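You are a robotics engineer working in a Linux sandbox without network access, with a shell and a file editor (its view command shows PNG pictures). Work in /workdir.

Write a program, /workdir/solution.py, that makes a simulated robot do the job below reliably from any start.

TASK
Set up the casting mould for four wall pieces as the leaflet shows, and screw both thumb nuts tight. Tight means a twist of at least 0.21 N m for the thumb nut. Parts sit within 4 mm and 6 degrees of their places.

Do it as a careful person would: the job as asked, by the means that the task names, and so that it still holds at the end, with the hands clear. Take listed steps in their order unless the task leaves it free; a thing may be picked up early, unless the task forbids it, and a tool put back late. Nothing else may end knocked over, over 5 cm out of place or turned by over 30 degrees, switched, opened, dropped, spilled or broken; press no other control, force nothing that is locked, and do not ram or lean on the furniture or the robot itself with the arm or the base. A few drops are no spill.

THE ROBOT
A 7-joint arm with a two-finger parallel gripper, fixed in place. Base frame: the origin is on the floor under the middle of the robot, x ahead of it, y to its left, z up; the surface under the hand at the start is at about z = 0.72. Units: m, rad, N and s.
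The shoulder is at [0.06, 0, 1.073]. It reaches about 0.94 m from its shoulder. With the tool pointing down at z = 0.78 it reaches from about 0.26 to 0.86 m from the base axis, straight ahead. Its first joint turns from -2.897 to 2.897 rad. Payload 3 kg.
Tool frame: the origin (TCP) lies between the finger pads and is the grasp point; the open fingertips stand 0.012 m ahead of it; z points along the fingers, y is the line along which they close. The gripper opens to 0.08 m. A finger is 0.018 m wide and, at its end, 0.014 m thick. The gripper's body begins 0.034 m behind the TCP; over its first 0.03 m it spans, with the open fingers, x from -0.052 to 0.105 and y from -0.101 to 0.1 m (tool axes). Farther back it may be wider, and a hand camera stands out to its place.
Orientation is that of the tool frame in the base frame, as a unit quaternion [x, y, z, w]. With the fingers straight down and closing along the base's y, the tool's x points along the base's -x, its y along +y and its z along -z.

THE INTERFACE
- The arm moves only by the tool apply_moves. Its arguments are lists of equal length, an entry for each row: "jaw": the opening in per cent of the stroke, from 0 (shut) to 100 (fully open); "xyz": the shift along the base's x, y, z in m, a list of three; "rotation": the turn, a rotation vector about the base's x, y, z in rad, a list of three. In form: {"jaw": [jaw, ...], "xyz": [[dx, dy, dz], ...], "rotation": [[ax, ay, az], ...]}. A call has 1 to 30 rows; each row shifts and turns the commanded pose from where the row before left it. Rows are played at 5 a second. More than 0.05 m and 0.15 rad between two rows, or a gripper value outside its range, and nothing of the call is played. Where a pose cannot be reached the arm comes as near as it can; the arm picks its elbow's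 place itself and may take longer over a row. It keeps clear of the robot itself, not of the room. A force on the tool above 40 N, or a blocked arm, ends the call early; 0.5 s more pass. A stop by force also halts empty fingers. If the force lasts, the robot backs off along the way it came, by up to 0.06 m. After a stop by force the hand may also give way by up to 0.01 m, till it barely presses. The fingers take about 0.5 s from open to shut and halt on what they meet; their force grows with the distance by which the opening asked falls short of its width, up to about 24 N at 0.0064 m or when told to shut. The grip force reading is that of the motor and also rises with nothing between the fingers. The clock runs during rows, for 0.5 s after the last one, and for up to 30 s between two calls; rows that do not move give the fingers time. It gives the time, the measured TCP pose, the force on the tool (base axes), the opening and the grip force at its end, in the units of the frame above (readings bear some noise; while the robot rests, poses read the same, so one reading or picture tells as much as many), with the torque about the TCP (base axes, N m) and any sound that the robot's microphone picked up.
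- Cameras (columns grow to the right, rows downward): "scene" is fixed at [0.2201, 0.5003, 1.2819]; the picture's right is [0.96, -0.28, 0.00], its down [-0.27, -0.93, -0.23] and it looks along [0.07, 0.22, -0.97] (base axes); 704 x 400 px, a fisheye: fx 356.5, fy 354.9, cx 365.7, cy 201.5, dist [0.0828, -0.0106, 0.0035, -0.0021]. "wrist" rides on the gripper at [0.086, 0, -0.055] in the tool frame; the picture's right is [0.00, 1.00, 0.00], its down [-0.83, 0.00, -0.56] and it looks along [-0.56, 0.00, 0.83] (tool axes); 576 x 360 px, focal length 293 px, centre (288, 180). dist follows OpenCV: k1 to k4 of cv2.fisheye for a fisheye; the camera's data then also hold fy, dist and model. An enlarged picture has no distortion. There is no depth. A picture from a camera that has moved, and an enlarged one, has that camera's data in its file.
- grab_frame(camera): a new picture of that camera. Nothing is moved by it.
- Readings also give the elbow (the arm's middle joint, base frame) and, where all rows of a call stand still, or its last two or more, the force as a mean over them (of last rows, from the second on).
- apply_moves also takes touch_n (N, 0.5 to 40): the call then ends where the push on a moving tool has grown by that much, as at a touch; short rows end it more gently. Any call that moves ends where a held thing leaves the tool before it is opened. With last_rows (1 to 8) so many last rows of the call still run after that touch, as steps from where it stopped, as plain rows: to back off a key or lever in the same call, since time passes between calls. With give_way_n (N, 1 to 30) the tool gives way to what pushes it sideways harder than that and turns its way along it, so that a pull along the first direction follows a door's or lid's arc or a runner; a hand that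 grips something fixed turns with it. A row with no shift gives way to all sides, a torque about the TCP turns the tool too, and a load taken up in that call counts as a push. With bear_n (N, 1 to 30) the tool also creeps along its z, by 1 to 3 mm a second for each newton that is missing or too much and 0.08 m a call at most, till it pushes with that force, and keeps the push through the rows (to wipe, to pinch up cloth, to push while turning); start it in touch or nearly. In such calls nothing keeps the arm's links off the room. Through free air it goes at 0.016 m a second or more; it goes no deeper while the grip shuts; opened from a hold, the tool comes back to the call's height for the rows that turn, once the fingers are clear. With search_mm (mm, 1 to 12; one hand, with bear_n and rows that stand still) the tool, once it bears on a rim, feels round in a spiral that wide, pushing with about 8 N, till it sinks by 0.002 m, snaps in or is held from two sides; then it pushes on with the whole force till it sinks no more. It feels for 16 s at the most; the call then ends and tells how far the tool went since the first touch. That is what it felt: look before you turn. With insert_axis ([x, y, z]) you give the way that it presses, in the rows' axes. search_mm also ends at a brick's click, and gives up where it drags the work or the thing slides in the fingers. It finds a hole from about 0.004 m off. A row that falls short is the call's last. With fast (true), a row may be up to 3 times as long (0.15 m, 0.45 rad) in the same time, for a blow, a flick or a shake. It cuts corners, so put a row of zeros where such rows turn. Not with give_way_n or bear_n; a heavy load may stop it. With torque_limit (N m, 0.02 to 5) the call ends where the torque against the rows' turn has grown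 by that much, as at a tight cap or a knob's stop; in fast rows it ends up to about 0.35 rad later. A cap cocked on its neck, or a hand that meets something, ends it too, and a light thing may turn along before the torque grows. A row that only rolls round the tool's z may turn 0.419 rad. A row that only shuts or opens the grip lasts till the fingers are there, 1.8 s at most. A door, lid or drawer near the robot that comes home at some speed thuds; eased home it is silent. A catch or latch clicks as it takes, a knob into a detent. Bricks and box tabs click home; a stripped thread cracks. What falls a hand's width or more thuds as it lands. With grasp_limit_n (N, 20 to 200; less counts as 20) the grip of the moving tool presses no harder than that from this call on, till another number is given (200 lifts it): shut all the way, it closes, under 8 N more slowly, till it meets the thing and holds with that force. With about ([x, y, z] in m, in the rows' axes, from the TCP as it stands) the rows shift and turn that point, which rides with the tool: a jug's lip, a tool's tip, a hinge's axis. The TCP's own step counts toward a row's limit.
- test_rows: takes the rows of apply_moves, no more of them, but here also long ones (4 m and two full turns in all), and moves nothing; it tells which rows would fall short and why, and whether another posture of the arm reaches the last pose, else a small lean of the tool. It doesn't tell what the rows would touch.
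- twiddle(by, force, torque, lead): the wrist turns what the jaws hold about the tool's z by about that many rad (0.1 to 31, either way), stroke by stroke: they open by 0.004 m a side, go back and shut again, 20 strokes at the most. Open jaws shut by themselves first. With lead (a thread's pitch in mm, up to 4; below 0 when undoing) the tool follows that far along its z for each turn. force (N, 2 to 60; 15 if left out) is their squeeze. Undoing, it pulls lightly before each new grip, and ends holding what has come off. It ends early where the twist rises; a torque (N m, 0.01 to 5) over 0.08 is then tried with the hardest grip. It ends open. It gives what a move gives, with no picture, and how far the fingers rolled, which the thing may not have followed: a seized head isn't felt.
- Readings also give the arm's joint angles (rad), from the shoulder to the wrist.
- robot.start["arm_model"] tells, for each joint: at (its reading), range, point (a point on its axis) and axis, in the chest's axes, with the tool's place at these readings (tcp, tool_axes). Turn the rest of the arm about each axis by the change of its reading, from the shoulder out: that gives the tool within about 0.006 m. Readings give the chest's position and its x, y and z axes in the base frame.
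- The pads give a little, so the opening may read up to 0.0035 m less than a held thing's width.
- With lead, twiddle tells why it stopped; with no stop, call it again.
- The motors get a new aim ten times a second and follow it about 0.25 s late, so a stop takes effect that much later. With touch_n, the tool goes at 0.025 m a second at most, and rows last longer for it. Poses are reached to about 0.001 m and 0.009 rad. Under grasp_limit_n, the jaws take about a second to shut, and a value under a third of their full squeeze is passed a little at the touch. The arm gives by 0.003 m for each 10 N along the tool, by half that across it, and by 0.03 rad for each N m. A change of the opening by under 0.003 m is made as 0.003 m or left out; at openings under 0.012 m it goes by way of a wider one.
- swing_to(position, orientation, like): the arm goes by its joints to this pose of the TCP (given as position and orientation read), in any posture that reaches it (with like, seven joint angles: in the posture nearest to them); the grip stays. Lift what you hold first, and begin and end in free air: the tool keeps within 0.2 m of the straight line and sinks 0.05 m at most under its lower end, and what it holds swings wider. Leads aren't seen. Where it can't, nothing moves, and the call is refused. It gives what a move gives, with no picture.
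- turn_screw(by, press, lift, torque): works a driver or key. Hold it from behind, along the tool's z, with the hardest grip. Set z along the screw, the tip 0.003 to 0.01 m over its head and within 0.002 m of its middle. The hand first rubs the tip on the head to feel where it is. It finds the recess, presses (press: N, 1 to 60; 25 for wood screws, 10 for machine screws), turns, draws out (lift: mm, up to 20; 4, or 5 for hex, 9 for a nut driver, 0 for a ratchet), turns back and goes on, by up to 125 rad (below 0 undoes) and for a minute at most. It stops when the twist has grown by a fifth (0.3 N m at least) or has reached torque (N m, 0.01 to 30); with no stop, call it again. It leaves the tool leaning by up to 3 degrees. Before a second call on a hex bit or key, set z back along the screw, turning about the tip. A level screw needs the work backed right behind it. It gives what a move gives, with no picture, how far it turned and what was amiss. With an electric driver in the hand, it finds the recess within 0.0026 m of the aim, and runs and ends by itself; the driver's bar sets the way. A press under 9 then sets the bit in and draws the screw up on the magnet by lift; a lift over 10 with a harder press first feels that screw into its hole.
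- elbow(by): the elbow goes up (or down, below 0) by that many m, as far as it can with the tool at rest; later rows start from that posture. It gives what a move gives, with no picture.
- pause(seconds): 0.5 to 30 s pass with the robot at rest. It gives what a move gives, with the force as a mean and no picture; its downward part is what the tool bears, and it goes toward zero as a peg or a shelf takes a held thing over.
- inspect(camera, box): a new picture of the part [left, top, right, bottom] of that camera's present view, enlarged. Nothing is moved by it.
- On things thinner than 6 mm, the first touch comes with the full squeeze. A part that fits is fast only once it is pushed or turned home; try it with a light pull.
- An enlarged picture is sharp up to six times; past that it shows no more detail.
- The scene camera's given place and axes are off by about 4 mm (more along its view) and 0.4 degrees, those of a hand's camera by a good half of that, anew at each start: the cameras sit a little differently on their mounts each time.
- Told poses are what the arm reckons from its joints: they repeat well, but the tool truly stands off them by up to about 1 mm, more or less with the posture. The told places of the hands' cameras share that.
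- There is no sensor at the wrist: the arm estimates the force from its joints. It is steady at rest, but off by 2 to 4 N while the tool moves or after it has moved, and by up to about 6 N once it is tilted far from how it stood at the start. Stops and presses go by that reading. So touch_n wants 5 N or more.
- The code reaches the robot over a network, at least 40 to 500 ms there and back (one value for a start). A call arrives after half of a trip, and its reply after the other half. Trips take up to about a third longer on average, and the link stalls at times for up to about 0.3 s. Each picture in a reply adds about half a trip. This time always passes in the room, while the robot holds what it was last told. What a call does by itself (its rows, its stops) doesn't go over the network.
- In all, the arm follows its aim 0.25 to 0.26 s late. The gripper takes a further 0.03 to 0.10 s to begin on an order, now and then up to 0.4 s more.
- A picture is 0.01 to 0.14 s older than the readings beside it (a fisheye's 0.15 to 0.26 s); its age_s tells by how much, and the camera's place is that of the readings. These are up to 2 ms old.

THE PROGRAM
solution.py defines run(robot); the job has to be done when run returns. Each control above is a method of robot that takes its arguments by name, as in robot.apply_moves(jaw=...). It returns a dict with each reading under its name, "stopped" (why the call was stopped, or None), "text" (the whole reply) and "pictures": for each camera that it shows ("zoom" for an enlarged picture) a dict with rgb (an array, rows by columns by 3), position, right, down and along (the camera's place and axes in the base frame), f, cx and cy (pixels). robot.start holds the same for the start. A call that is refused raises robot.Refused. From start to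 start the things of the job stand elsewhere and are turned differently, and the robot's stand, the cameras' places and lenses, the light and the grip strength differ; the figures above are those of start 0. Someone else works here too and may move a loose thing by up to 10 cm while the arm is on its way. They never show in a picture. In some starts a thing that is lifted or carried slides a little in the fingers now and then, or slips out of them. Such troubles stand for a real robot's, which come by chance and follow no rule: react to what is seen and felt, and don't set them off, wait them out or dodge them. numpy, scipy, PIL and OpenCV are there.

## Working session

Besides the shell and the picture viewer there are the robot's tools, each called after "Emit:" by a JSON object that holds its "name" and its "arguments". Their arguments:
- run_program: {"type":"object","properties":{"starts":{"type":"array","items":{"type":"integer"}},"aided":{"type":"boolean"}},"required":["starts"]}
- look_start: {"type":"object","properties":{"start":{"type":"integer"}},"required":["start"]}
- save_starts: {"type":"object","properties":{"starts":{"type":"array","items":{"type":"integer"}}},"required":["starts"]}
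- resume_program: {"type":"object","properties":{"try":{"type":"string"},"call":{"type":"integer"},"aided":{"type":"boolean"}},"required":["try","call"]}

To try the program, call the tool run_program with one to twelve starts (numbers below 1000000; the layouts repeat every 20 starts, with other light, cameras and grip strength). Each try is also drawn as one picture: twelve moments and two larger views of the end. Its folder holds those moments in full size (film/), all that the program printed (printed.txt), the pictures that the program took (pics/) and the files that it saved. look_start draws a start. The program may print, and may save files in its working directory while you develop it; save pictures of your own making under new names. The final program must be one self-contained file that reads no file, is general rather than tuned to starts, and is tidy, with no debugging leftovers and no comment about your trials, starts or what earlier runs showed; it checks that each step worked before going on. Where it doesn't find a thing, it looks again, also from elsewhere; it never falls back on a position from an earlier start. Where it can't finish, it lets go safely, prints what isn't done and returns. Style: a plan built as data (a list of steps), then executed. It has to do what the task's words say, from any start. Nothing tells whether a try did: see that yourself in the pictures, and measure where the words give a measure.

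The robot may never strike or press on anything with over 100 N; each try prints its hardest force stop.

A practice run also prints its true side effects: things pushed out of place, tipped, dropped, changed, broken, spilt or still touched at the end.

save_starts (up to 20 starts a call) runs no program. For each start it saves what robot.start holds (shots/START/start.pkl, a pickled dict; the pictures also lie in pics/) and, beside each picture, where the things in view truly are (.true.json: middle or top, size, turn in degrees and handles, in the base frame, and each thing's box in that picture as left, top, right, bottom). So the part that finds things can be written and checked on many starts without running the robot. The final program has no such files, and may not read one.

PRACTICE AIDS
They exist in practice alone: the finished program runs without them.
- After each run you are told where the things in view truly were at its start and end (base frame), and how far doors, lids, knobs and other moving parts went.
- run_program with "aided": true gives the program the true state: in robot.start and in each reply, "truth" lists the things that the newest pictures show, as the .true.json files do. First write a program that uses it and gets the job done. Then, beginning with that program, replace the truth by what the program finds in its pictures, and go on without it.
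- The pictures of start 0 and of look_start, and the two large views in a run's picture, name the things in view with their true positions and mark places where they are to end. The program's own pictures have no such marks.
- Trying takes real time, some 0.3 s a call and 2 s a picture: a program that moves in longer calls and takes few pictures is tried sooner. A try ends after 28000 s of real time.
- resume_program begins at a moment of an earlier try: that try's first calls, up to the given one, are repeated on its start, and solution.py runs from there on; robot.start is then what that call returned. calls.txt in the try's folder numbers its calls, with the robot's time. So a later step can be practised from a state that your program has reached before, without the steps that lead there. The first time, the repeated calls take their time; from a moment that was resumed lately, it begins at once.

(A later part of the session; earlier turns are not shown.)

View /workdir/pics/leaf.png

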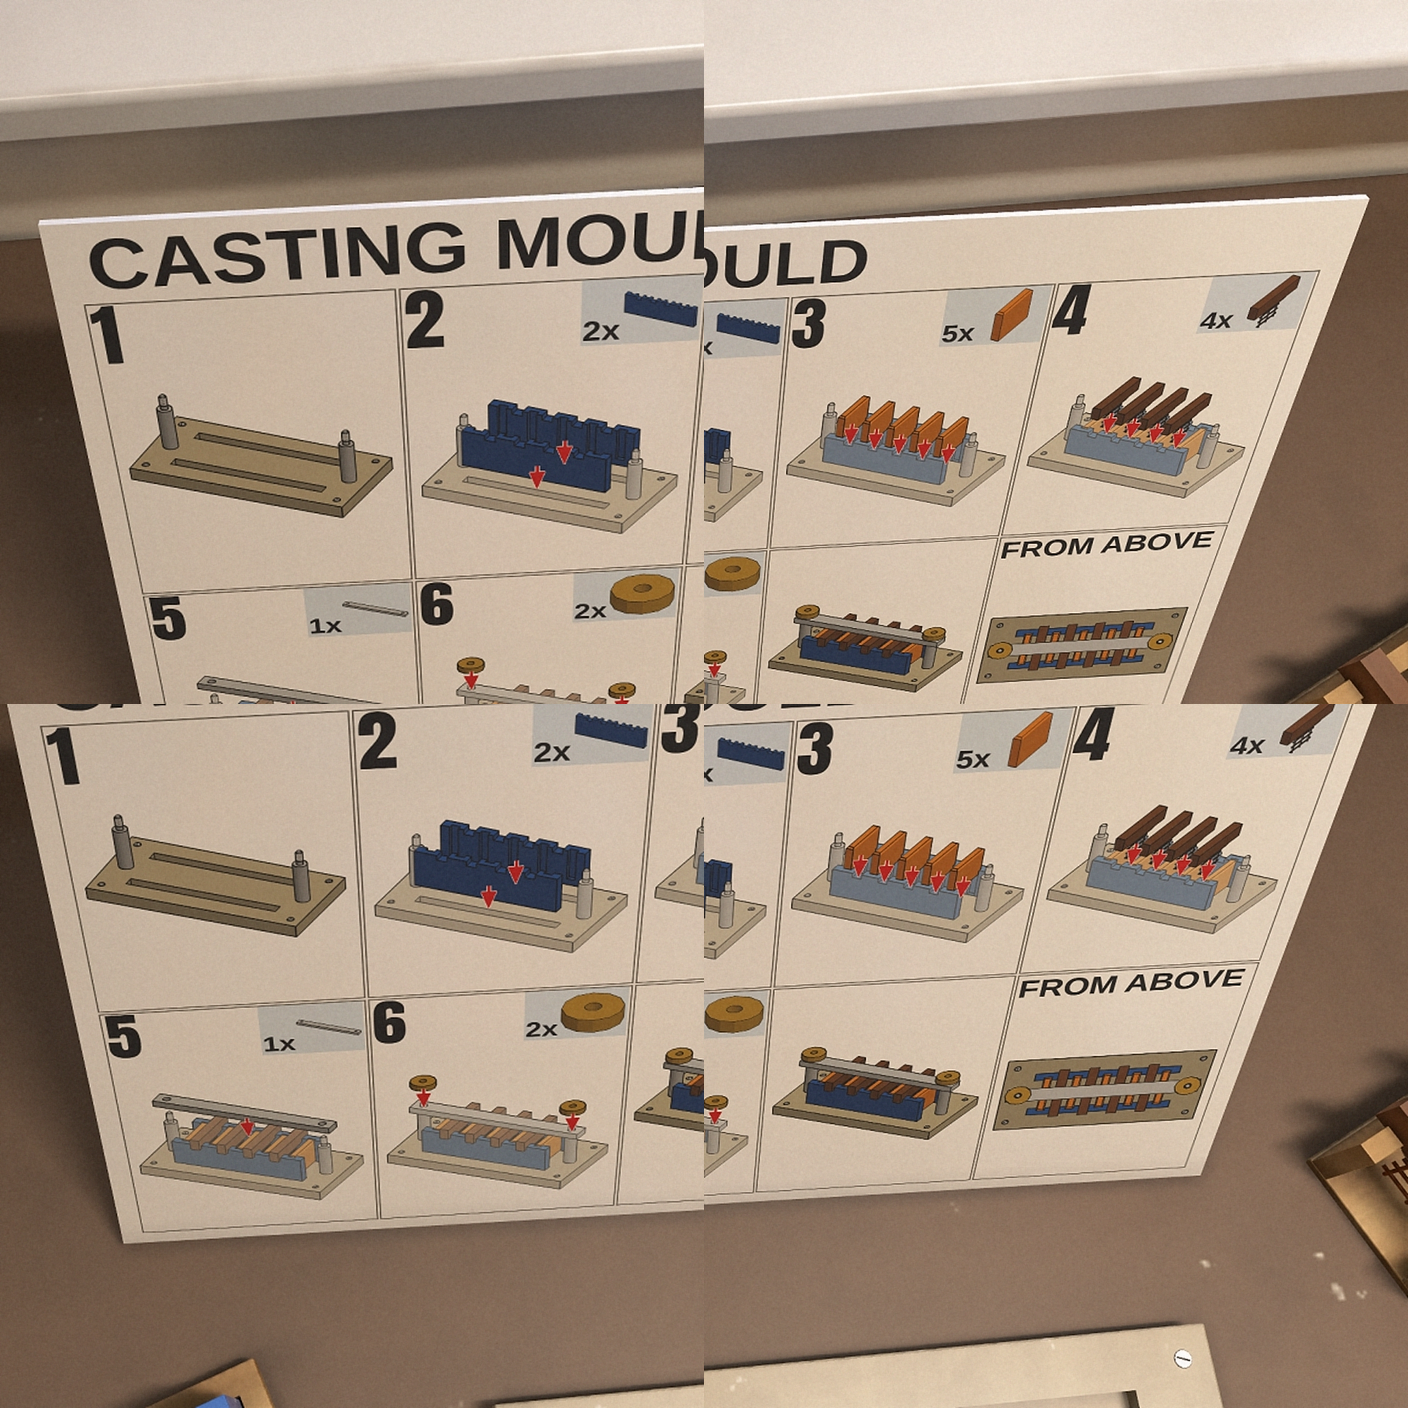

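View /workdir/pics/parts.png

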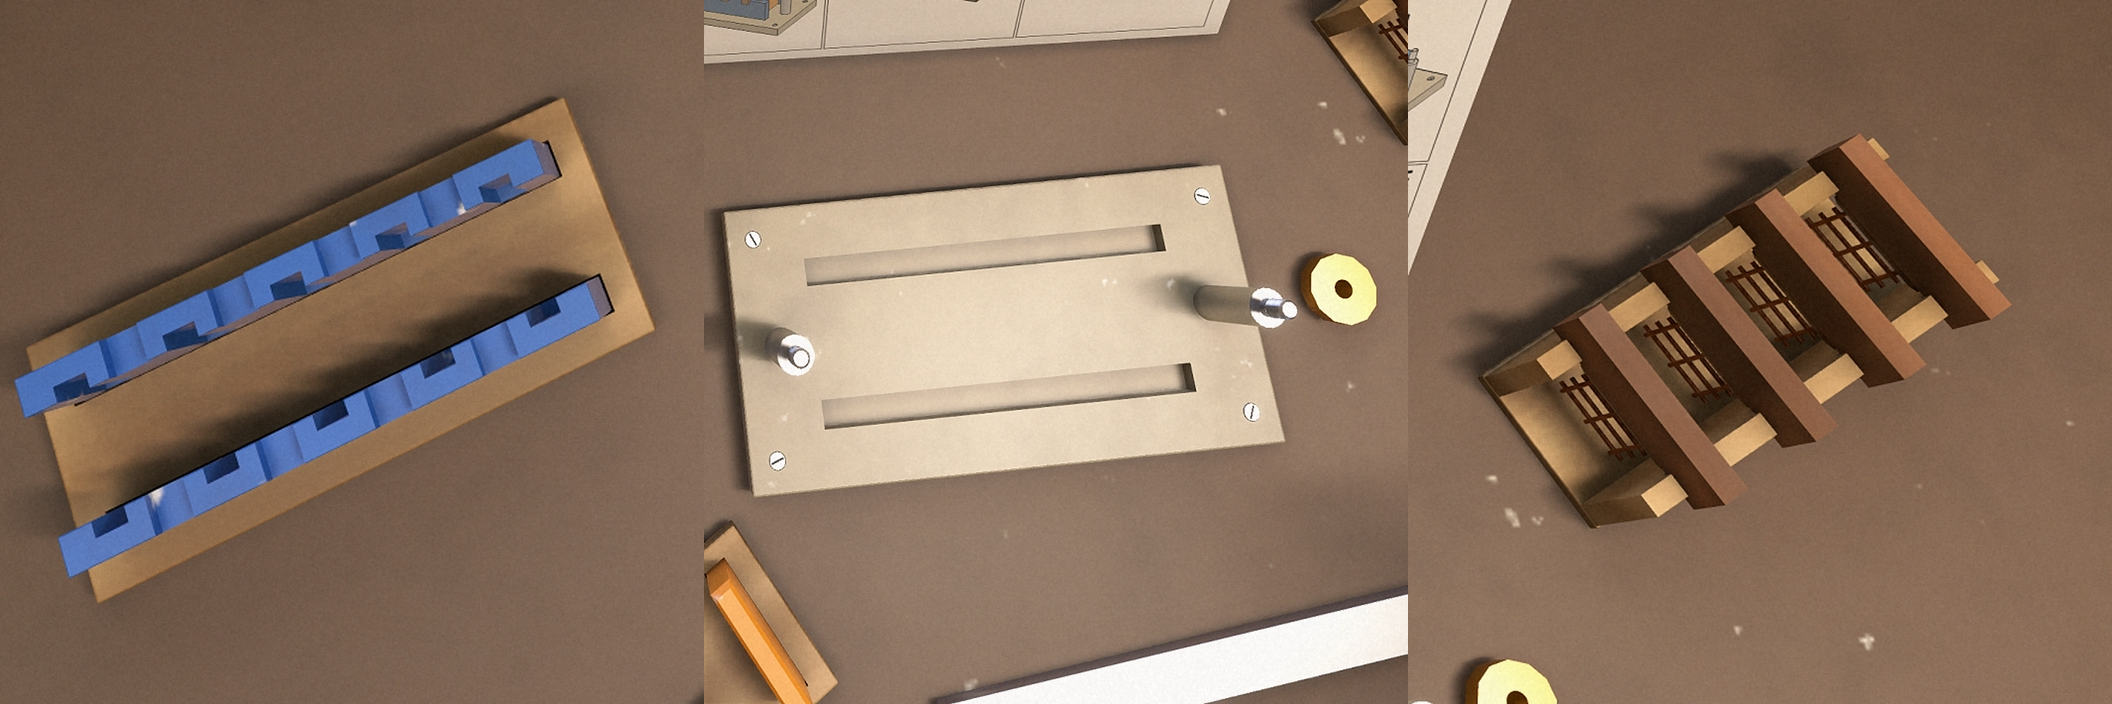

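View /workdir/runs/003_start3/film.png

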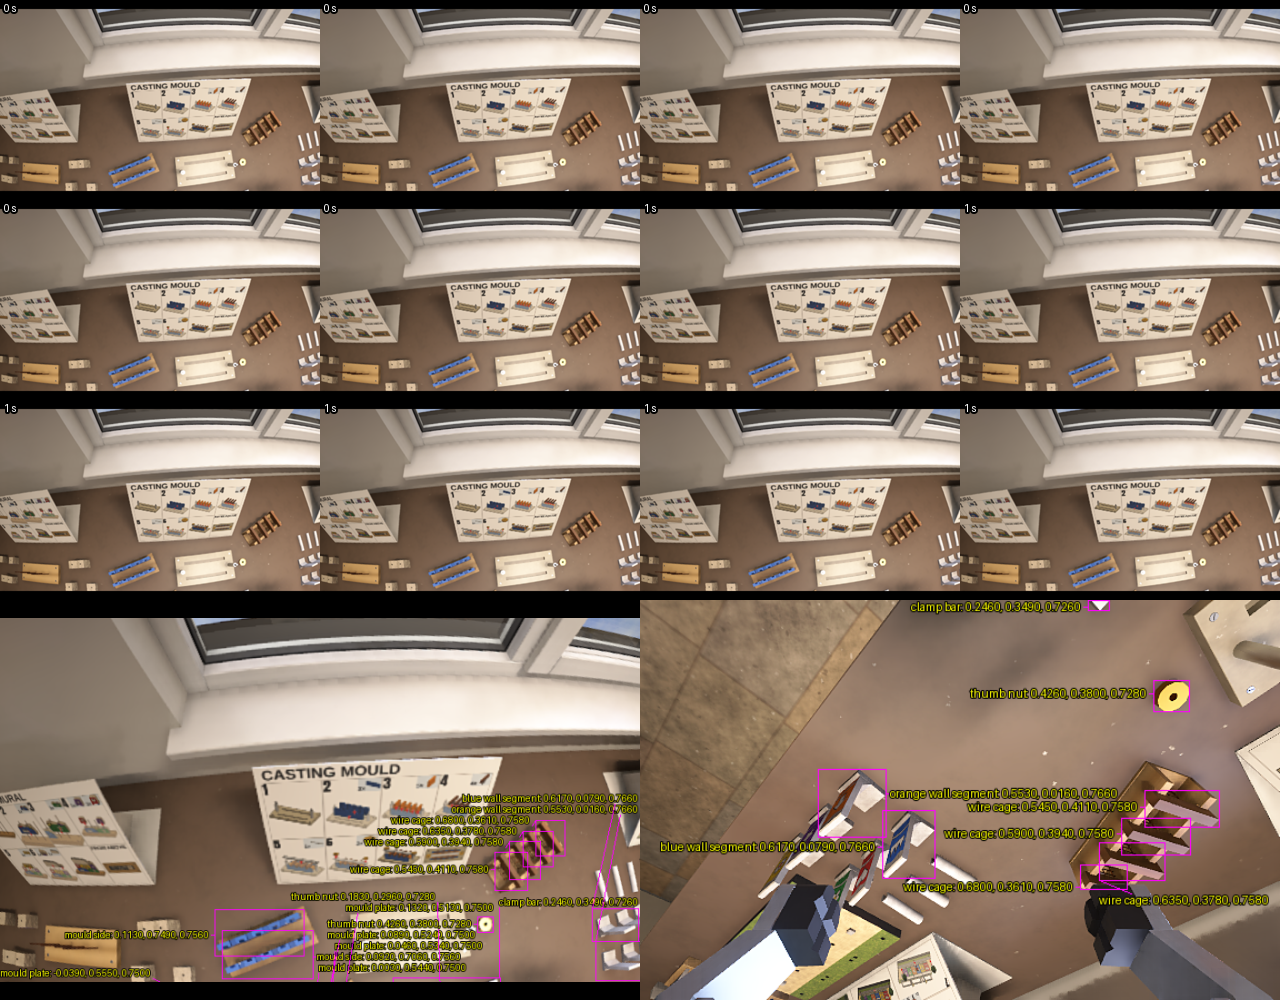

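```bash
mkdir -p /workdir/dev; cd /workdir; cat > dev/geo.py <<'EOF'
import numpy as np, json, cv2
from PIL import Image
def load(path):
    d=json.load(open(path[:-4]+'.json'))
    for k in ('position','right','down','along'): d[k]=np.array(d[k])
    d['rgb']=np.array(Image.open(path).convert('RGB'))
    return d
def ray(p,u,v):
    if p.get('model')=='fisheye':
        K=np.array([[p['f'],0,p['cx']],[0,p['fy'],p['cy']],[0,0,1]])
        x,y=cv2.fisheye.undistortPoints(np.array([[[u,v]]],float),K,np.array(p['dist']))[0,0]
    else: x,y=(u-p['cx'])/p['f'],(v-p['cy'])/p['f']
    return p['right']*x+p['down']*y+p['along']
def onz(p,u,v,z):
    r=ray(p,u,v); return p['position']+r*(z-p['position'][2])/r[2]
EOF
python3 -c "
import sys; sys.path.insert(0,'dev')
from geo import *
p=load('shots/0/pics/000_scene.png')
for uv in [(436,198),(568,265),(538,337),(401,264),(456,325),(571,356)]: print(onz(p,*uv,0.736))
"
cat > solution.py <<'EOF'
import numpy as np, time, pickle
from scipy.spatial.transform import Rotation as Rot
def tool(yaw,tilt=0.):
    return Rot.from_euler('z',yaw)*Rot.from_euler('y',tilt)*Rot.from_quat([0,1,0,0])
def run(robot):
    st={'r':robot.start}
    def go(p,R,jaw=100):
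        r=st['r']; d=np.array(p)-r['position']; w=(R*Rot.from_quat(r['orientation']).inv()).as_rotvec()
        n=int(max(np.linalg.norm(d)/0.04,np.linalg.norm(w)/0.13))+1
        t=time.time()
        r=robot.apply_moves(jaw=[jaw]*(n+1),xyz=[list(d/n)]*n+[[0,0,0]],rotation=[list(w/n)]*n+[[0,0,0]])
        st['r']=r
        print('err',np.round(np.array(r['position'])-p,4),np.round((Rot.from_quat(r['orientation'])*R.inv()).as_rotvec(),4),list(r['pictures']),time.time()-t)
        print(r['text'])
        return r
    def view(c,yaw,elev,dist):
        # camera looks at c; elev = angle of the view from straight down
        R=tool(yaw,0.597-elev)
        al=R.apply([-0.562,0,0.827])
        p=np.array(c)-al*dist-R.apply([0.086,0,-0.055])
        go(p,R)
    base=np.array([0.445,0.49,0.74])
    a=np.radians(48)
    view([0.3,0.45,0.72],a,0,0.45)
    print({k:v for k,v in st['r'].items() if k not in('pictures','text')})
    t=time.time();r=robot.grab_frame(camera='wrist');print(time.time()-t, r['text'], list(r))
    view(base,a,0.1,0.22)
    t=time.time();r=robot.inspect(camera='wrist',box=[0,0,288,360]);print(time.time()-t,r['text'],r['pictures']['zoom']['rgb'].shape)
    r=robot.inspect(camera='wrist',box=[288,0,576,360])
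    r=robot.inspect(camera='wrist',box=[0,0,576,360]);print(r['text'],r['pictures']['zoom']['rgb'].shape)
    print(robot.test_rows(jaw=[100],xyz=[[0.5,0,0]],rotation=[[0,0,0]]))
    print(robot.test_rows(jaw=[100],xyz=[[0.0,0,0.02]],rotation=[[0,0,0]]))
    print(robot.test_rows(jaw=[100],xyz=[[0.0,0,0.02]],rotation=[[0,0,-3]]))
EOF
```

```text
[0.36598874 0.60003883 0.736     ]
[0.54757604 0.42796364 0.736     ]
[0.45665338 0.33654992 0.736     ]
[0.28089805 0.51626225 0.736     ]
[0.33416906 0.40140113 0.736     ]
[0.50429445 0.28349961 0.736     ]
```

Emit:
{"name": "run_program", "arguments": {"starts": [0]}}

```text
start 0: the program ran to its end; ended at 6 s after 9 calls; force stops 0; side effects: none; picture: runs/004_start0/film.png
truly, at the start (base frame, m): mould side middle [0.256, 0.699, 0.756], turned -37.0 degrees; mould side middle [0.285, 0.738, 0.756], turned 143.0 degrees; mould plate middle [0.063, 0.638, 0.75], turned -40.0 degrees; mould plate middle [0.096, 0.609, 0.75], turned -40.0 degrees; mould plate middle [0.13, 0.581, 0.75], turned -40.0 degrees; mould plate middle [0.164, 0.553, 0.75], turned -40.0 degrees; mould plate middle [0.197, 0.524, 0.75], turned -40.0 degrees; wire cage middle [0.598, 0.309, 0.758], turned -42.0 degrees; wire cage middle [0.633, 0.277, 0.758], turned -42.0 degrees; wire cage middle [0.669, 0.245, 0.758], turned -42.0 degrees; wire cage middle [0.705, 0.212, 0.758], turned -42.0 degrees; clamp bar middle [0.374, 0.259, 0.726], turned -53.0 degrees; thumb nut middle [0.503, 0.281, 0.728], turned 119.0 degrees; thumb nut middle [0.333, 0.398, 0.728], turned 161.0 degrees; plate holder middle [0.13, 0.581, 0.727], turned -40.0 degrees; wash tile middle [-0.071, 0.707, 0.724], turned -42.0 degrees
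truly, at the end (base frame, m): mould side middle [0.256, 0.699, 0.756], turned -37.0 degrees; mould side middle [0.285, 0.738, 0.756], turned 143.0 degrees; mould plate middle [0.063, 0.638, 0.75], turned -40.0 degrees; mould plate middle [0.096, 0.609, 0.75], turned -40.0 degrees; mould plate middle [0.13, 0.581, 0.75], turned -40.0 degrees; mould plate middle [0.164, 0.553, 0.75], turned -40.0 degrees; mould plate middle [0.197, 0.524, 0.75], turned -40.0 degrees; wire cage middle [0.598, 0.309, 0.758], turned -42.0 degrees; clamp bar middle [0.374, 0.259, 0.726], turned -53.0 degrees; thumb nut middle [0.503, 0.281, 0.728], turned 119.0 degrees; thumb nut middle [0.333, 0.398, 0.728], turned 161.0 degrees; leaflet middle [0.632, 0.507, 0.853], turned -45.0 degrees; side holder middle [0.271, 0.718, 0.727], turned -37.0 degrees; cage holder middle [0.651, 0.261, 0.746], turned -42.0 degrees; plate holder middle [0.13, 0.581, 0.727], turned -40.0 degrees
err [-0.0002 -0.0004  0.0003] [-0.0007  0.0019 -0.0044] [] 0.8548855781555176
clock: 2.4
position: [0.3267, 0.4795, 1.0764]
orientation: [-0.387, 0.874, -0.119, -0.27]
wrist_force: [0.3, 1.4, 0.6]
torque: [0.14, 0.03, 0.05]
finger_gap: 0.08
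grasp_force: 0.1
joint angles: [0.932, 0.4, 0.106, 1.477, 0.08, 1.854, 0.208]
elbow: [0.1708, 0.1651, 1.3318]
joints allow a turn about the tool's z of: [1.92, -4.014]
chest position: [0.0001, -0.0, 1.0729]
chest axes: [[1.0, -0.0001, 0.0001], [0.0001, 1.0, 0.0001], [-0.0001, -0.0001, 1.0]]
{'stopped': None, 'clock': 2.4, 'position': [0.3267, 0.4795, 1.0764], 'orientation': [-0.387, 0.874, -0.119, -0.27], 'wrist_force': [0.3, 1.4, 0.6], 'torque': [0.14, 0.03, 0.05], 'finger_gap': 0.08, 'grasp_force': 0.1, 'joint angles': [0.932, 0.4, 0.106, 1.477, 0.08, 1.854, 0.208], 'elbow': [0.1708, 0.1651, 1.3318], "joints allow a turn about the tool's z of": [1.92, -4.014], 'chest position': [0.0001, -0.0, 1.0729], 'chest axes': [[1.0, -0.0001, 0.0001], [0.0001, 1.0, 0.0001], [-0.0001, -0.0001, 1.0]]}
0.420407772064209 taken ['stopped', 'text', 'taken', 'pictures']
err [-0.0003  0.0006 -0.0006] [-0.0043  0.0011  0.0023] [] 0.7953329086303711
clock: 4.7
position: [0.4631, 0.511, 0.8689]
orientation: [-0.395, 0.885, -0.102, -0.226]
wrist_force: [0.5, 1.8, 1.2]
torque: [0.18, 0.07, -0.06]
finger_gap: 0.08
grasp_force: 0.1
joint angles: [0.878, 0.888, 0.024, 1.192, 0.007, 1.56, 0.056]
elbow: [0.2481, 0.2301, 1.2081]
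joints allow a turn about the tool's z of: [2.269, -4.014]
chest position: [0.0001, -0.0, 1.0729]
chest axes: [[1.0, 0.0, 0.0], [0.0, 1.0, 0.0], [0.0, 0.0, 1.0]]
0.3936307430267334 1.00 times; it has an f, cx and cy of its own (360, 576, 3)
1.00 times; it has an f, cx and cy of its own (360, 576, 3)
{'stopped': None, 'text': 'would fall short: row 1 (row 1: the arm is stretched; short by 0.426 m and 0.0 rad; no clear posture reaches the last pose from here)', 'would fall short': 'row 1 (row 1: the arm is stretched; short by 0.426 m and 0.0 rad; no clear posture reaches the last pose from here)', 'pictures': {}}
{'stopped': None, 'text': 'every row is in reach', 'every row is in reach': '', 'pictures': {}}
{'stopped': None, 'text': 'every row is in reach', 'every row is in reach': '', 'pictures': {}}
```

```bash
cd /workdir; ls runs/004_start0/pics; cat runs/004_start0/calls.txt | cut -c1-200; python3 -c "
from PIL import Image
import glob
f=sorted(glob.glob('runs/004_start0/pics/*.png'))[2:]
W=Image.new('RGB',(1152,720))
for j in range(4): W.paste(Image.open(f[j]),((j%2)*576,(j//2)*360))
W.save('pics/a.png')
"
```

```text
000_scene.json
000_scene.png
000_wrist.json
000_wrist.png
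002_wrist.json
002_wrist.png
004_zoom.json
004_zoom.png
005_zoom.json
005_zoom.png
006_zoom.json
006_zoom.png
1 2.4 s apply_moves
2 2.5 s grab_frame
3 4.7 s apply_moves
4 4.8 s inspect
5 5.0 s inspect
6 5.1 s inspect
7 5.2 s test_rows
8 5.5 s test_rows
9 5.6 s test_rows
```

View /workdir/pics/a.png

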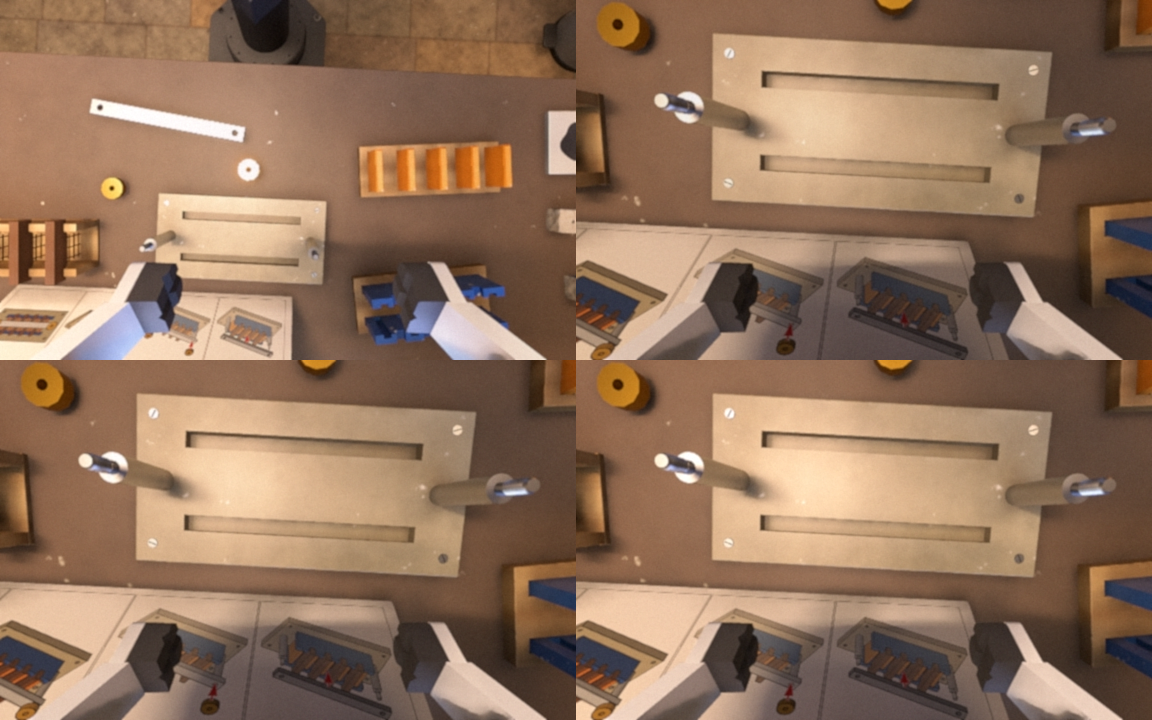

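```bash
cd /workdir; cat > dev/explore_head.py <<'EOF'
import numpy as np, time, pickle
from scipy.spatial.transform import Rotation as Rot
def tool(yaw,tilt=0.):
    return Rot.from_euler('z',yaw)*Rot.from_euler('y',tilt)*Rot.from_quat([0,1,0,0])
class X:
    def __init__(s,robot):
        s.robot=robot; s.r=robot.start; s.log=[]; s.jaw=100; s.yaw=0
    def go(s,p,R,jaw=None,step=0.04,**kw):
        if jaw is not None: s.jaw=jaw
        r=s.r; d=np.array(p)-r['position']; w=(R*Rot.from_quat(r['orientation']).inv()).as_rotvec()
        n=int(max(np.linalg.norm(d)/step,np.linalg.norm(w)/0.13))+1
        r=s.robot.apply_moves(jaw=[s.jaw]*(n+1),xyz=[list(d/n)]*n+[[0,0,0]],rotation=[list(w/n)]*n+[[0,0,0]],**kw)
        s.r=r
        print('err',np.round(np.array(r['position'])-p,4),np.round((Rot.from_quat(r['orientation'])*R.inv()).as_rotvec(),4),r['stopped'],r['wrist_force'],r['finger_gap'],r['grasp_force'],r['joint angles'])
        return r
    def view(s,c,yaw,elev,dist):
        R=tool(yaw,0.597-elev)
        al=R.apply([-0.562,0,0.827])
        p=np.array(c)-al*dist-R.apply([0.086,0,-0.055])
        return s.go(p,R)
    def shot(s,tag,box=None):
        r=s.robot.grab_frame(camera='wrist') if box is None else s.robot.inspect(camera='wrist',box=[float(b) for b in box])
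        p=list(r['pictures'].values())[0]
        s.log.append((tag,p,{k:v for k,v in s.r.items() if k!='pictures'},r.get('truth')))
        return p
    def zoom(s,tag,p,pt,z):
        d=np.array(pt)-p['position']; u=288+p['f']*d@p['right']/(d@p['along']); v=180+p['f']*d@p['down']/(d@p['along'])
        w,h=288/z,180/z
        u=np.clip(u,w,576-w); v=np.clip(v,h,360-h)
        return s.shot(tag,[u-w,v-h,u+w,v+h])
    def save(s): pickle.dump(s.log,open('log.pkl','wb'))
EOF
cat dev/explore_head.py > solution.py; cat >> solution.py <<'EOF'
def run(robot):
    x=X(robot)
    def ax(a): return np.array([np.cos(np.radians(a)),np.sin(np.radians(a)),0])
    things=[('plates',[0.13,0.581,0.76],-40,0.09),('sides',[0.271,0.718,0.77],-37,0.06),('base',[0.413,0.470,0.76],-45,0.10),('cages',[0.651,0.261,0.77],-42,0.06),('bar',[0.374,0.259,0.73],-53,0.1),('nut',[0.503,0.281,0.73],-45,0.0)]
    for name,c,a,h in things:
        c=np.array(c)
        for dy,el,dist in [(90,0.25,0.30),(30,0.597,0.26),(150,0.597,0.26),(90,0.8,0.26)]:
            x.view(c,np.radians(a+dy),el,dist)
            p=x.shot(name)
            if 'truth' in x.r: print(x.r['truth'])
            for s in ([-1,0,1] if h else [0]):
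                x.zoom(name,p,c+s*h*ax(a),3.5 if h else 6)
    print(x.log[8][3])
    x.save()
EOF
```

```text
(no output)
```

Emit:
{"name": "run_program", "arguments": {"starts": [0], "aided": true}}

```text
start 0: the program ran to its end; ended at 82 s after 112 calls; force stops 0; side effects: none; picture: runs/005_start0/film.png
truly, at the start (base frame, m): mould side middle [0.256, 0.699, 0.756], turned -37.0 degrees; mould side middle [0.285, 0.738, 0.756], turned 143.0 degrees; mould plate middle [0.063, 0.638, 0.75], turned -40.0 degrees; mould plate middle [0.096, 0.609, 0.75], turned -40.0 degrees; mould plate middle [0.13, 0.581, 0.75], turned -40.0 degrees; mould plate middle [0.164, 0.553, 0.75], turned -40.0 degrees; mould plate middle [0.197, 0.524, 0.75], turned -40.0 degrees; wire cage middle [0.598, 0.309, 0.758], turned -42.0 degrees; wire cage middle [0.633, 0.277, 0.758], turned -42.0 degrees; wire cage middle [0.669, 0.245, 0.758], turned -42.0 degrees; wire cage middle [0.705, 0.212, 0.758], turned -42.0 degrees; clamp bar middle [0.374, 0.259, 0.726], turned -53.0 degrees; thumb nut middle [0.503, 0.281, 0.728], turned 119.0 degrees; thumb nut middle [0.333, 0.398, 0.728], turned 161.0 degrees; plate holder middle [0.13, 0.581, 0.727], turned -40.0 degrees; wash tile middle [-0.071, 0.707, 0.724], turned -42.0 degrees
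truly, at the end (base frame, m): mould side middle [0.256, 0.699, 0.756], turned -37.0 degrees; mould side middle [0.285, 0.738, 0.756], turned 143.0 degrees; mould plate middle [0.063, 0.638, 0.75], turned -40.0 degrees; mould plate middle [0.096, 0.609, 0.75], turned -40.0 degrees; mould plate middle [0.13, 0.581, 0.75], turned -40.0 degrees; mould plate middle [0.164, 0.553, 0.75], turned -40.0 degrees; mould plate middle [0.197, 0.524, 0.75], turned -40.0 degrees; wire cage middle [0.598, 0.309, 0.758], turned -42.0 degrees; wire cage middle [0.633, 0.277, 0.758], turned -42.0 degrees; wire cage middle [0.669, 0.245, 0.758], turned -42.0 degrees; wire cage middle [0.705, 0.212, 0.758], turned -42.0 degrees; clamp bar middle [0.374, 0.259, 0.726], turned -53.0 degrees; thumb nut middle [0.503, 0.281, 0.728], turned 119.0 degrees; thumb nut middle [0.333, 0.398, 0.728], turned 161.0 degrees; cage holder middle [0.651, 0.261, 0.746], turned -42.0 degrees; orange wall segment middle [0.659, -0.019, 0.766], turned -49.0 degrees
ize': [0.19, 0.074, 0.052], 'yaw': -42.0, 'tilt': 0, 'foot_top_z': [0.72, 0.772]}, {'name': 'orange wall segment', 'centre': [0.659, -0.019, 0.766], 'size': [0.042, 0.047, 0.092], 'yaw': -49.0, 'tilt': 0, 'foot_top_z': [0.72, 0.812]}]
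[{'name': 'mould side', 'centre': [0.256, 0.699, 0.756], 'size': [0.176, 0.012, 0.062], 'yaw': -37.0, 'tilt': 0, 'foot_top_z': [0.725, 0.787]}, {'name': 'mould side', 'centre': [0.285, 0.738, 0.756], 'size': [0.176, 0.012, 0.062], 'yaw': 143.0, 'tilt': 0, 'foot_top_z': [0.725, 0.787]}, {'name': 'mould plate', 'centre': [0.063, 0.638, 0.75], 'size': [0.01, 0.059, 0.05], 'yaw': -40.0, 'tilt': 0, 'foot_top_z': [0.725, 0.775]}, {'name': 'mould plate', 'centre': [0.096, 0.609, 0.75], 'size': [0.01, 0.059, 0.05], 'yaw': -40.0, 'tilt': 0, 'foot_top_z': [0.725, 0.775]}, {'name': 'mould plate', 'centre': [0.13, 0.581, 0.75], 'size': [0.01, 0.059, 0.05], 'yaw': -40.0, 'tilt': 0, 'foot_top_z': [0.725, 0.775]}, {'name': 'mould plate', 'centre': [0.164, 0.553, 0.75], 'size': [0.01, 0.059, 0.05], 'yaw': -40.0, 'tilt': 0, 'foot_top_z': [0.725, 0.775]}, {'name': 'mould plate', 'centre': [0.197, 0.524, 0.75], 'size': [0.01, 0.059, 0.05], 'yaw': -40.0, 'tilt': 0, 'foot_top_z': [0.725, 0.775]}, {'name': 'wire cage', 'centre': [0.598, 0.309, 0.758], 'size': [0.012, 0.084, 0.059], 'yaw': -42.0, 'tilt': 0, 'foot_top_z': [0.729, 0.788]}, {'name': 'wire cage', 'centre': [0.633, 0.277, 0.758], 'size': [0.012, 0.084, 0.059], 'yaw': -42.0, 'tilt': 0, 'foot_top_z': [0.729, 0.788]}, {'name': 'wire cage', 'centre': [0.669, 0.245, 0.758], 'size': [0.012, 0.084, 0.059], 'yaw': -42.0, 'tilt': 0, 'foot_top_z': [0.729, 0.788]}, {'name': 'wire cage', 'centre': [0.705, 0.212, 0.758], 'size': [0.012, 0.084, 0.059], 'yaw': -42.0, 'tilt': 0, 'foot_top_z': [0.729, 0.788]}, {'name': 'clamp bar', 'centre': [0.374, 0.259, 0.726], 'size': [0.236, 0.022, 0.012], 'yaw': -53.0, 'tilt': 0, 'foot_top_z': [0.72, 0.732]}, {'name': 'thumb nut', 'centre': [0.503, 0.281, 0.728], 'size': [0.031, 0.031, 0.016], 'yaw': 119.0, 'tilt':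 0, 'foot_top_z': [0.72, 0.736]}, {'name': 'thumb nut', 'centre': [0.333, 0.398, 0.728], 'size': [0.031, 0.031, 0.016], 'yaw': 161.0, 'tilt': 0, 'foot_top_z': [0.72, 0.736]}, {'name': 'plate holder', 'centre': [0.13, 0.581, 0.727], 'size': [0.21, 0.076, 0.015], 'yaw': -40.0, 'tilt': 0, 'foot_top_z': [0.72, 0.735]}, {'name': 'side holder', 'centre': [0.271, 0.718, 0.727], 'size': [0.2, 0.084, 0.015], 'yaw': -37.0, 'tilt': 0, 'foot_top_z': [0.72, 0.735]}]
```

```bash
cd /workdir; ls runs/005_start0; grep ^err runs/005_start0/printed.txt | cut -c1-170; cat > dev/sheet.py <<'EOF'
import pickle,sys,numpy as np
from PIL import Image, ImageDraw
def sheet(ims,out,cols=3,labels=None):
    h,w=ims[0].shape[:2]
    W=Image.new('RGB',(w*cols,h*((len(ims)+cols-1)//cols)))
    for j,im in enumerate(ims):
        I=Image.fromarray(im)
        if labels is not None: ImageDraw.Draw(I).text((3,3),str(labels[j]),fill=(255,255,0))
        W.paste(I,((j%cols)*w,(j//cols)*h))
    W.save(out)
EOF
python3 -c "
import sys; sys.path.insert(0,'dev')
from sheet import *
L=pickle.load(open('runs/005_start0/log.pkl','rb'))
for n in ['plates','sides','base','cages','bar','nut']:
    idx=[i for i,l in enumerate(L) if l[0]==n]
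    if n!='nut': idx=[i for k,i in enumerate(idx) if k%4]
    sheet([L[i][1]['rgb'] for i in idx],f'pics/{n}.png',3,idx)
"
```

```text
calls.txt
film
film.png
log.pkl
pics
printed.txt
solution.py
err [ 0.0005 -0.0006 -0.0001] [-0.0029  0.0041 -0.0047] None [-0.1, 0.6, -0.2] 0.08 0.1 [1.11, 0.375, 0.33, 1.817, 0.072, 1.265, 0.536]
err [-0.0003  0.0001  0.0006] [-0.0065 -0.0055  0.0043] None [-0.6, 1.1, 1.1] 0.08 0.1 [1.372, 0.328, 0.188, 2.049, -0.093, 0.777, 1.787]
err [-0.0003  0.0007  0.0002] [ 0.0016 -0.0011 -0.0037] None [0.0, 0.1, 0.9] 0.08 0.1 [0.956, 0.194, 0.443, 2.274, -0.129, 0.695, -0.424]
err [-0.0006 -0.0007  0.001 ] [0.0038 0.0013 0.0037] None [0.2, -1.0, 0.2] 0.08 0.1 [1.199, 0.122, 0.346, 2.456, -0.396, 0.435, 1.011]
err [-0.0059 -0.0075 -0.0024] [ 0.012  -0.0067 -0.0026] None [-0.1, 1.2, 1.2] 0.08 0.0 [1.199, 1.171, 0.244, 0.417, -0.098, 1.871, 0.393]
err [-0.0008  0.0001 -0.0009] [-0.0022 -0.0039  0.0041] None [0.6, 0.5, 0.6] 0.08 0.1 [1.346, 0.754, 0.03, 1.314, -0.028, 1.077, 1.499]
err [-0.0006 -0.0003  0.0014] [-0.0022 -0.0033 -0.0028] None [0.8, -0.8, 1.3] 0.08 0.0 [0.922, 0.653, 0.389, 1.539, -0.279, 1.007, -0.583]
err [ 0.0004 -0.     -0.0002] [-0.0011  0.0009  0.0023] None [0.3, 1.3, 0.4] 0.08 0.1 [1.173, 0.464, 0.178, 1.909, -0.279, 0.602, 0.616]
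err [ 0.0002 -0.0004 -0.0004] [ 0.0047 -0.0016 -0.0029] None [0.9, 1.8, 0.1] 0.08 0.1 [0.78, 0.389, 0.152, 1.765, -0.007, 1.332, 0.148]
err [ 0.0005  0.0005 -0.0001] [-0.0012  0.0062  0.0012] None [0.0, 0.7, 0.7] 0.08 0.1 [0.963, 0.265, 0.063, 2.142, -0.016, 0.738, 1.295]
err [-0.0002 -0.0007  0.0001] [ 0.0016 -0.0012  0.002 ] None [-0.1, 1.3, 0.0] 0.08 0.0 [0.634, 0.227, 0.208, 2.204, -0.072, 0.714, -0.944]
err [-0.0005  0.0001 -0.0002] [ 0.0042 -0.0034 -0.0012] None [1.4, 0.4, 0.1] 0.08 0.1 [0.796, 0.08, 0.148, 2.543, -0.138, 0.318, 0.286]
err [ 0.0007 -0.0009  0.0001] [-0.0044  0.0055 -0.0007] None [-0.1, 1.0, 0.2] 0.08 0.0 [0.508, 0.559, -0.077, 1.47, -0.096, 1.443, -0.375]
err [-0.0004  0.0011  0.0009] [ 0.0018 -0.0022 -0.003 ] None [0.8, 0.4, 0.3] 0.08 0.1 [0.635, 0.325, -0.166, 2.025, 0.073, 0.796, 0.641]
err [ 0.0012 -0.0006 -0.0011] [ 0.0004 -0.0028 -0.0004] None [0.8, 0.5, -0.4] 0.08 0.1 [0.241, 0.445, 0.087, 1.836, -0.049, 0.859, -1.532]
err [-0.0006 -0.0001 -0.0005] [ 0.0007 -0.0028  0.0004] None [0.2, -0.3, 1.1] 0.08 0.0 [0.321, 0.215, 0.024, 2.295, 0.204, 0.459, -0.67]
err [-0.0001 -0.0002  0.0009] [-0.0005  0.0005  0.001 ] None [-0.7, 1.9, 2.3] 0.08 0.2 [0.545, -0.063, 0.14, 2.464, 0.023, 1.086, 0.021]
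err [-0.0005  0.0003 -0.0001] [-0.0024 -0.0016  0.0008] None [-0.2, 1.4, 0.1] 0.08 0.0 [0.538, -0.134, 0.312, 2.779, 0.08, 0.494, 1.176]
err [-0.     -0.0002  0.0001] [-0.0032  0.0055 -0.0018] None [0.7, 1.6, 0.1] 0.08 0.0 [0.606, -0.141, -0.056, 2.791, -0.014, 0.497, -1.127]
err [0.0002 0.0006 0.0001] [-0.0016 -0.0026  0.0006] None [-0.1, 0.3, -0.9] 0.08 0.1 [0.096, -0.347, 0.918, 3.032, 0.998, 0.237, -0.602]
err [ 0.0002  0.0002 -0.0009] [-0.0019  0.0007  0.0029] None [-0.3, 0.4, -0.1] 0.08 0.0 [-0.356, 0.45, 1.012, 2.032, -0.438, 1.265, 0.108]
err [-0.0002  0.0003  0.0009] [ 0.0034 -0.0045  0.0012] None [-0.1, -0.6, 0.5] 0.08 0.1 [-0.265, 0.202, 0.897, 2.442, -0.29, 0.586, 1.126]
err [-0.0003 -0.0013 -0.0007] [ 0.0032 -0.0024 -0.0008] None [-0.7, 0.6, 0.8] 0.08 0.1 [-0.747, 0.492, 1.175, 2.327, -0.703, 0.738, -0.892]
err [-0.0004  0.0001  0.0001] [-0.0053 -0.0007 -0.0043] None [0.5, 0.0, 1.0] 0.08 0.0 [-0.887, 0.138, 1.314, 2.726, -0.328, 0.199, -0.052]
```

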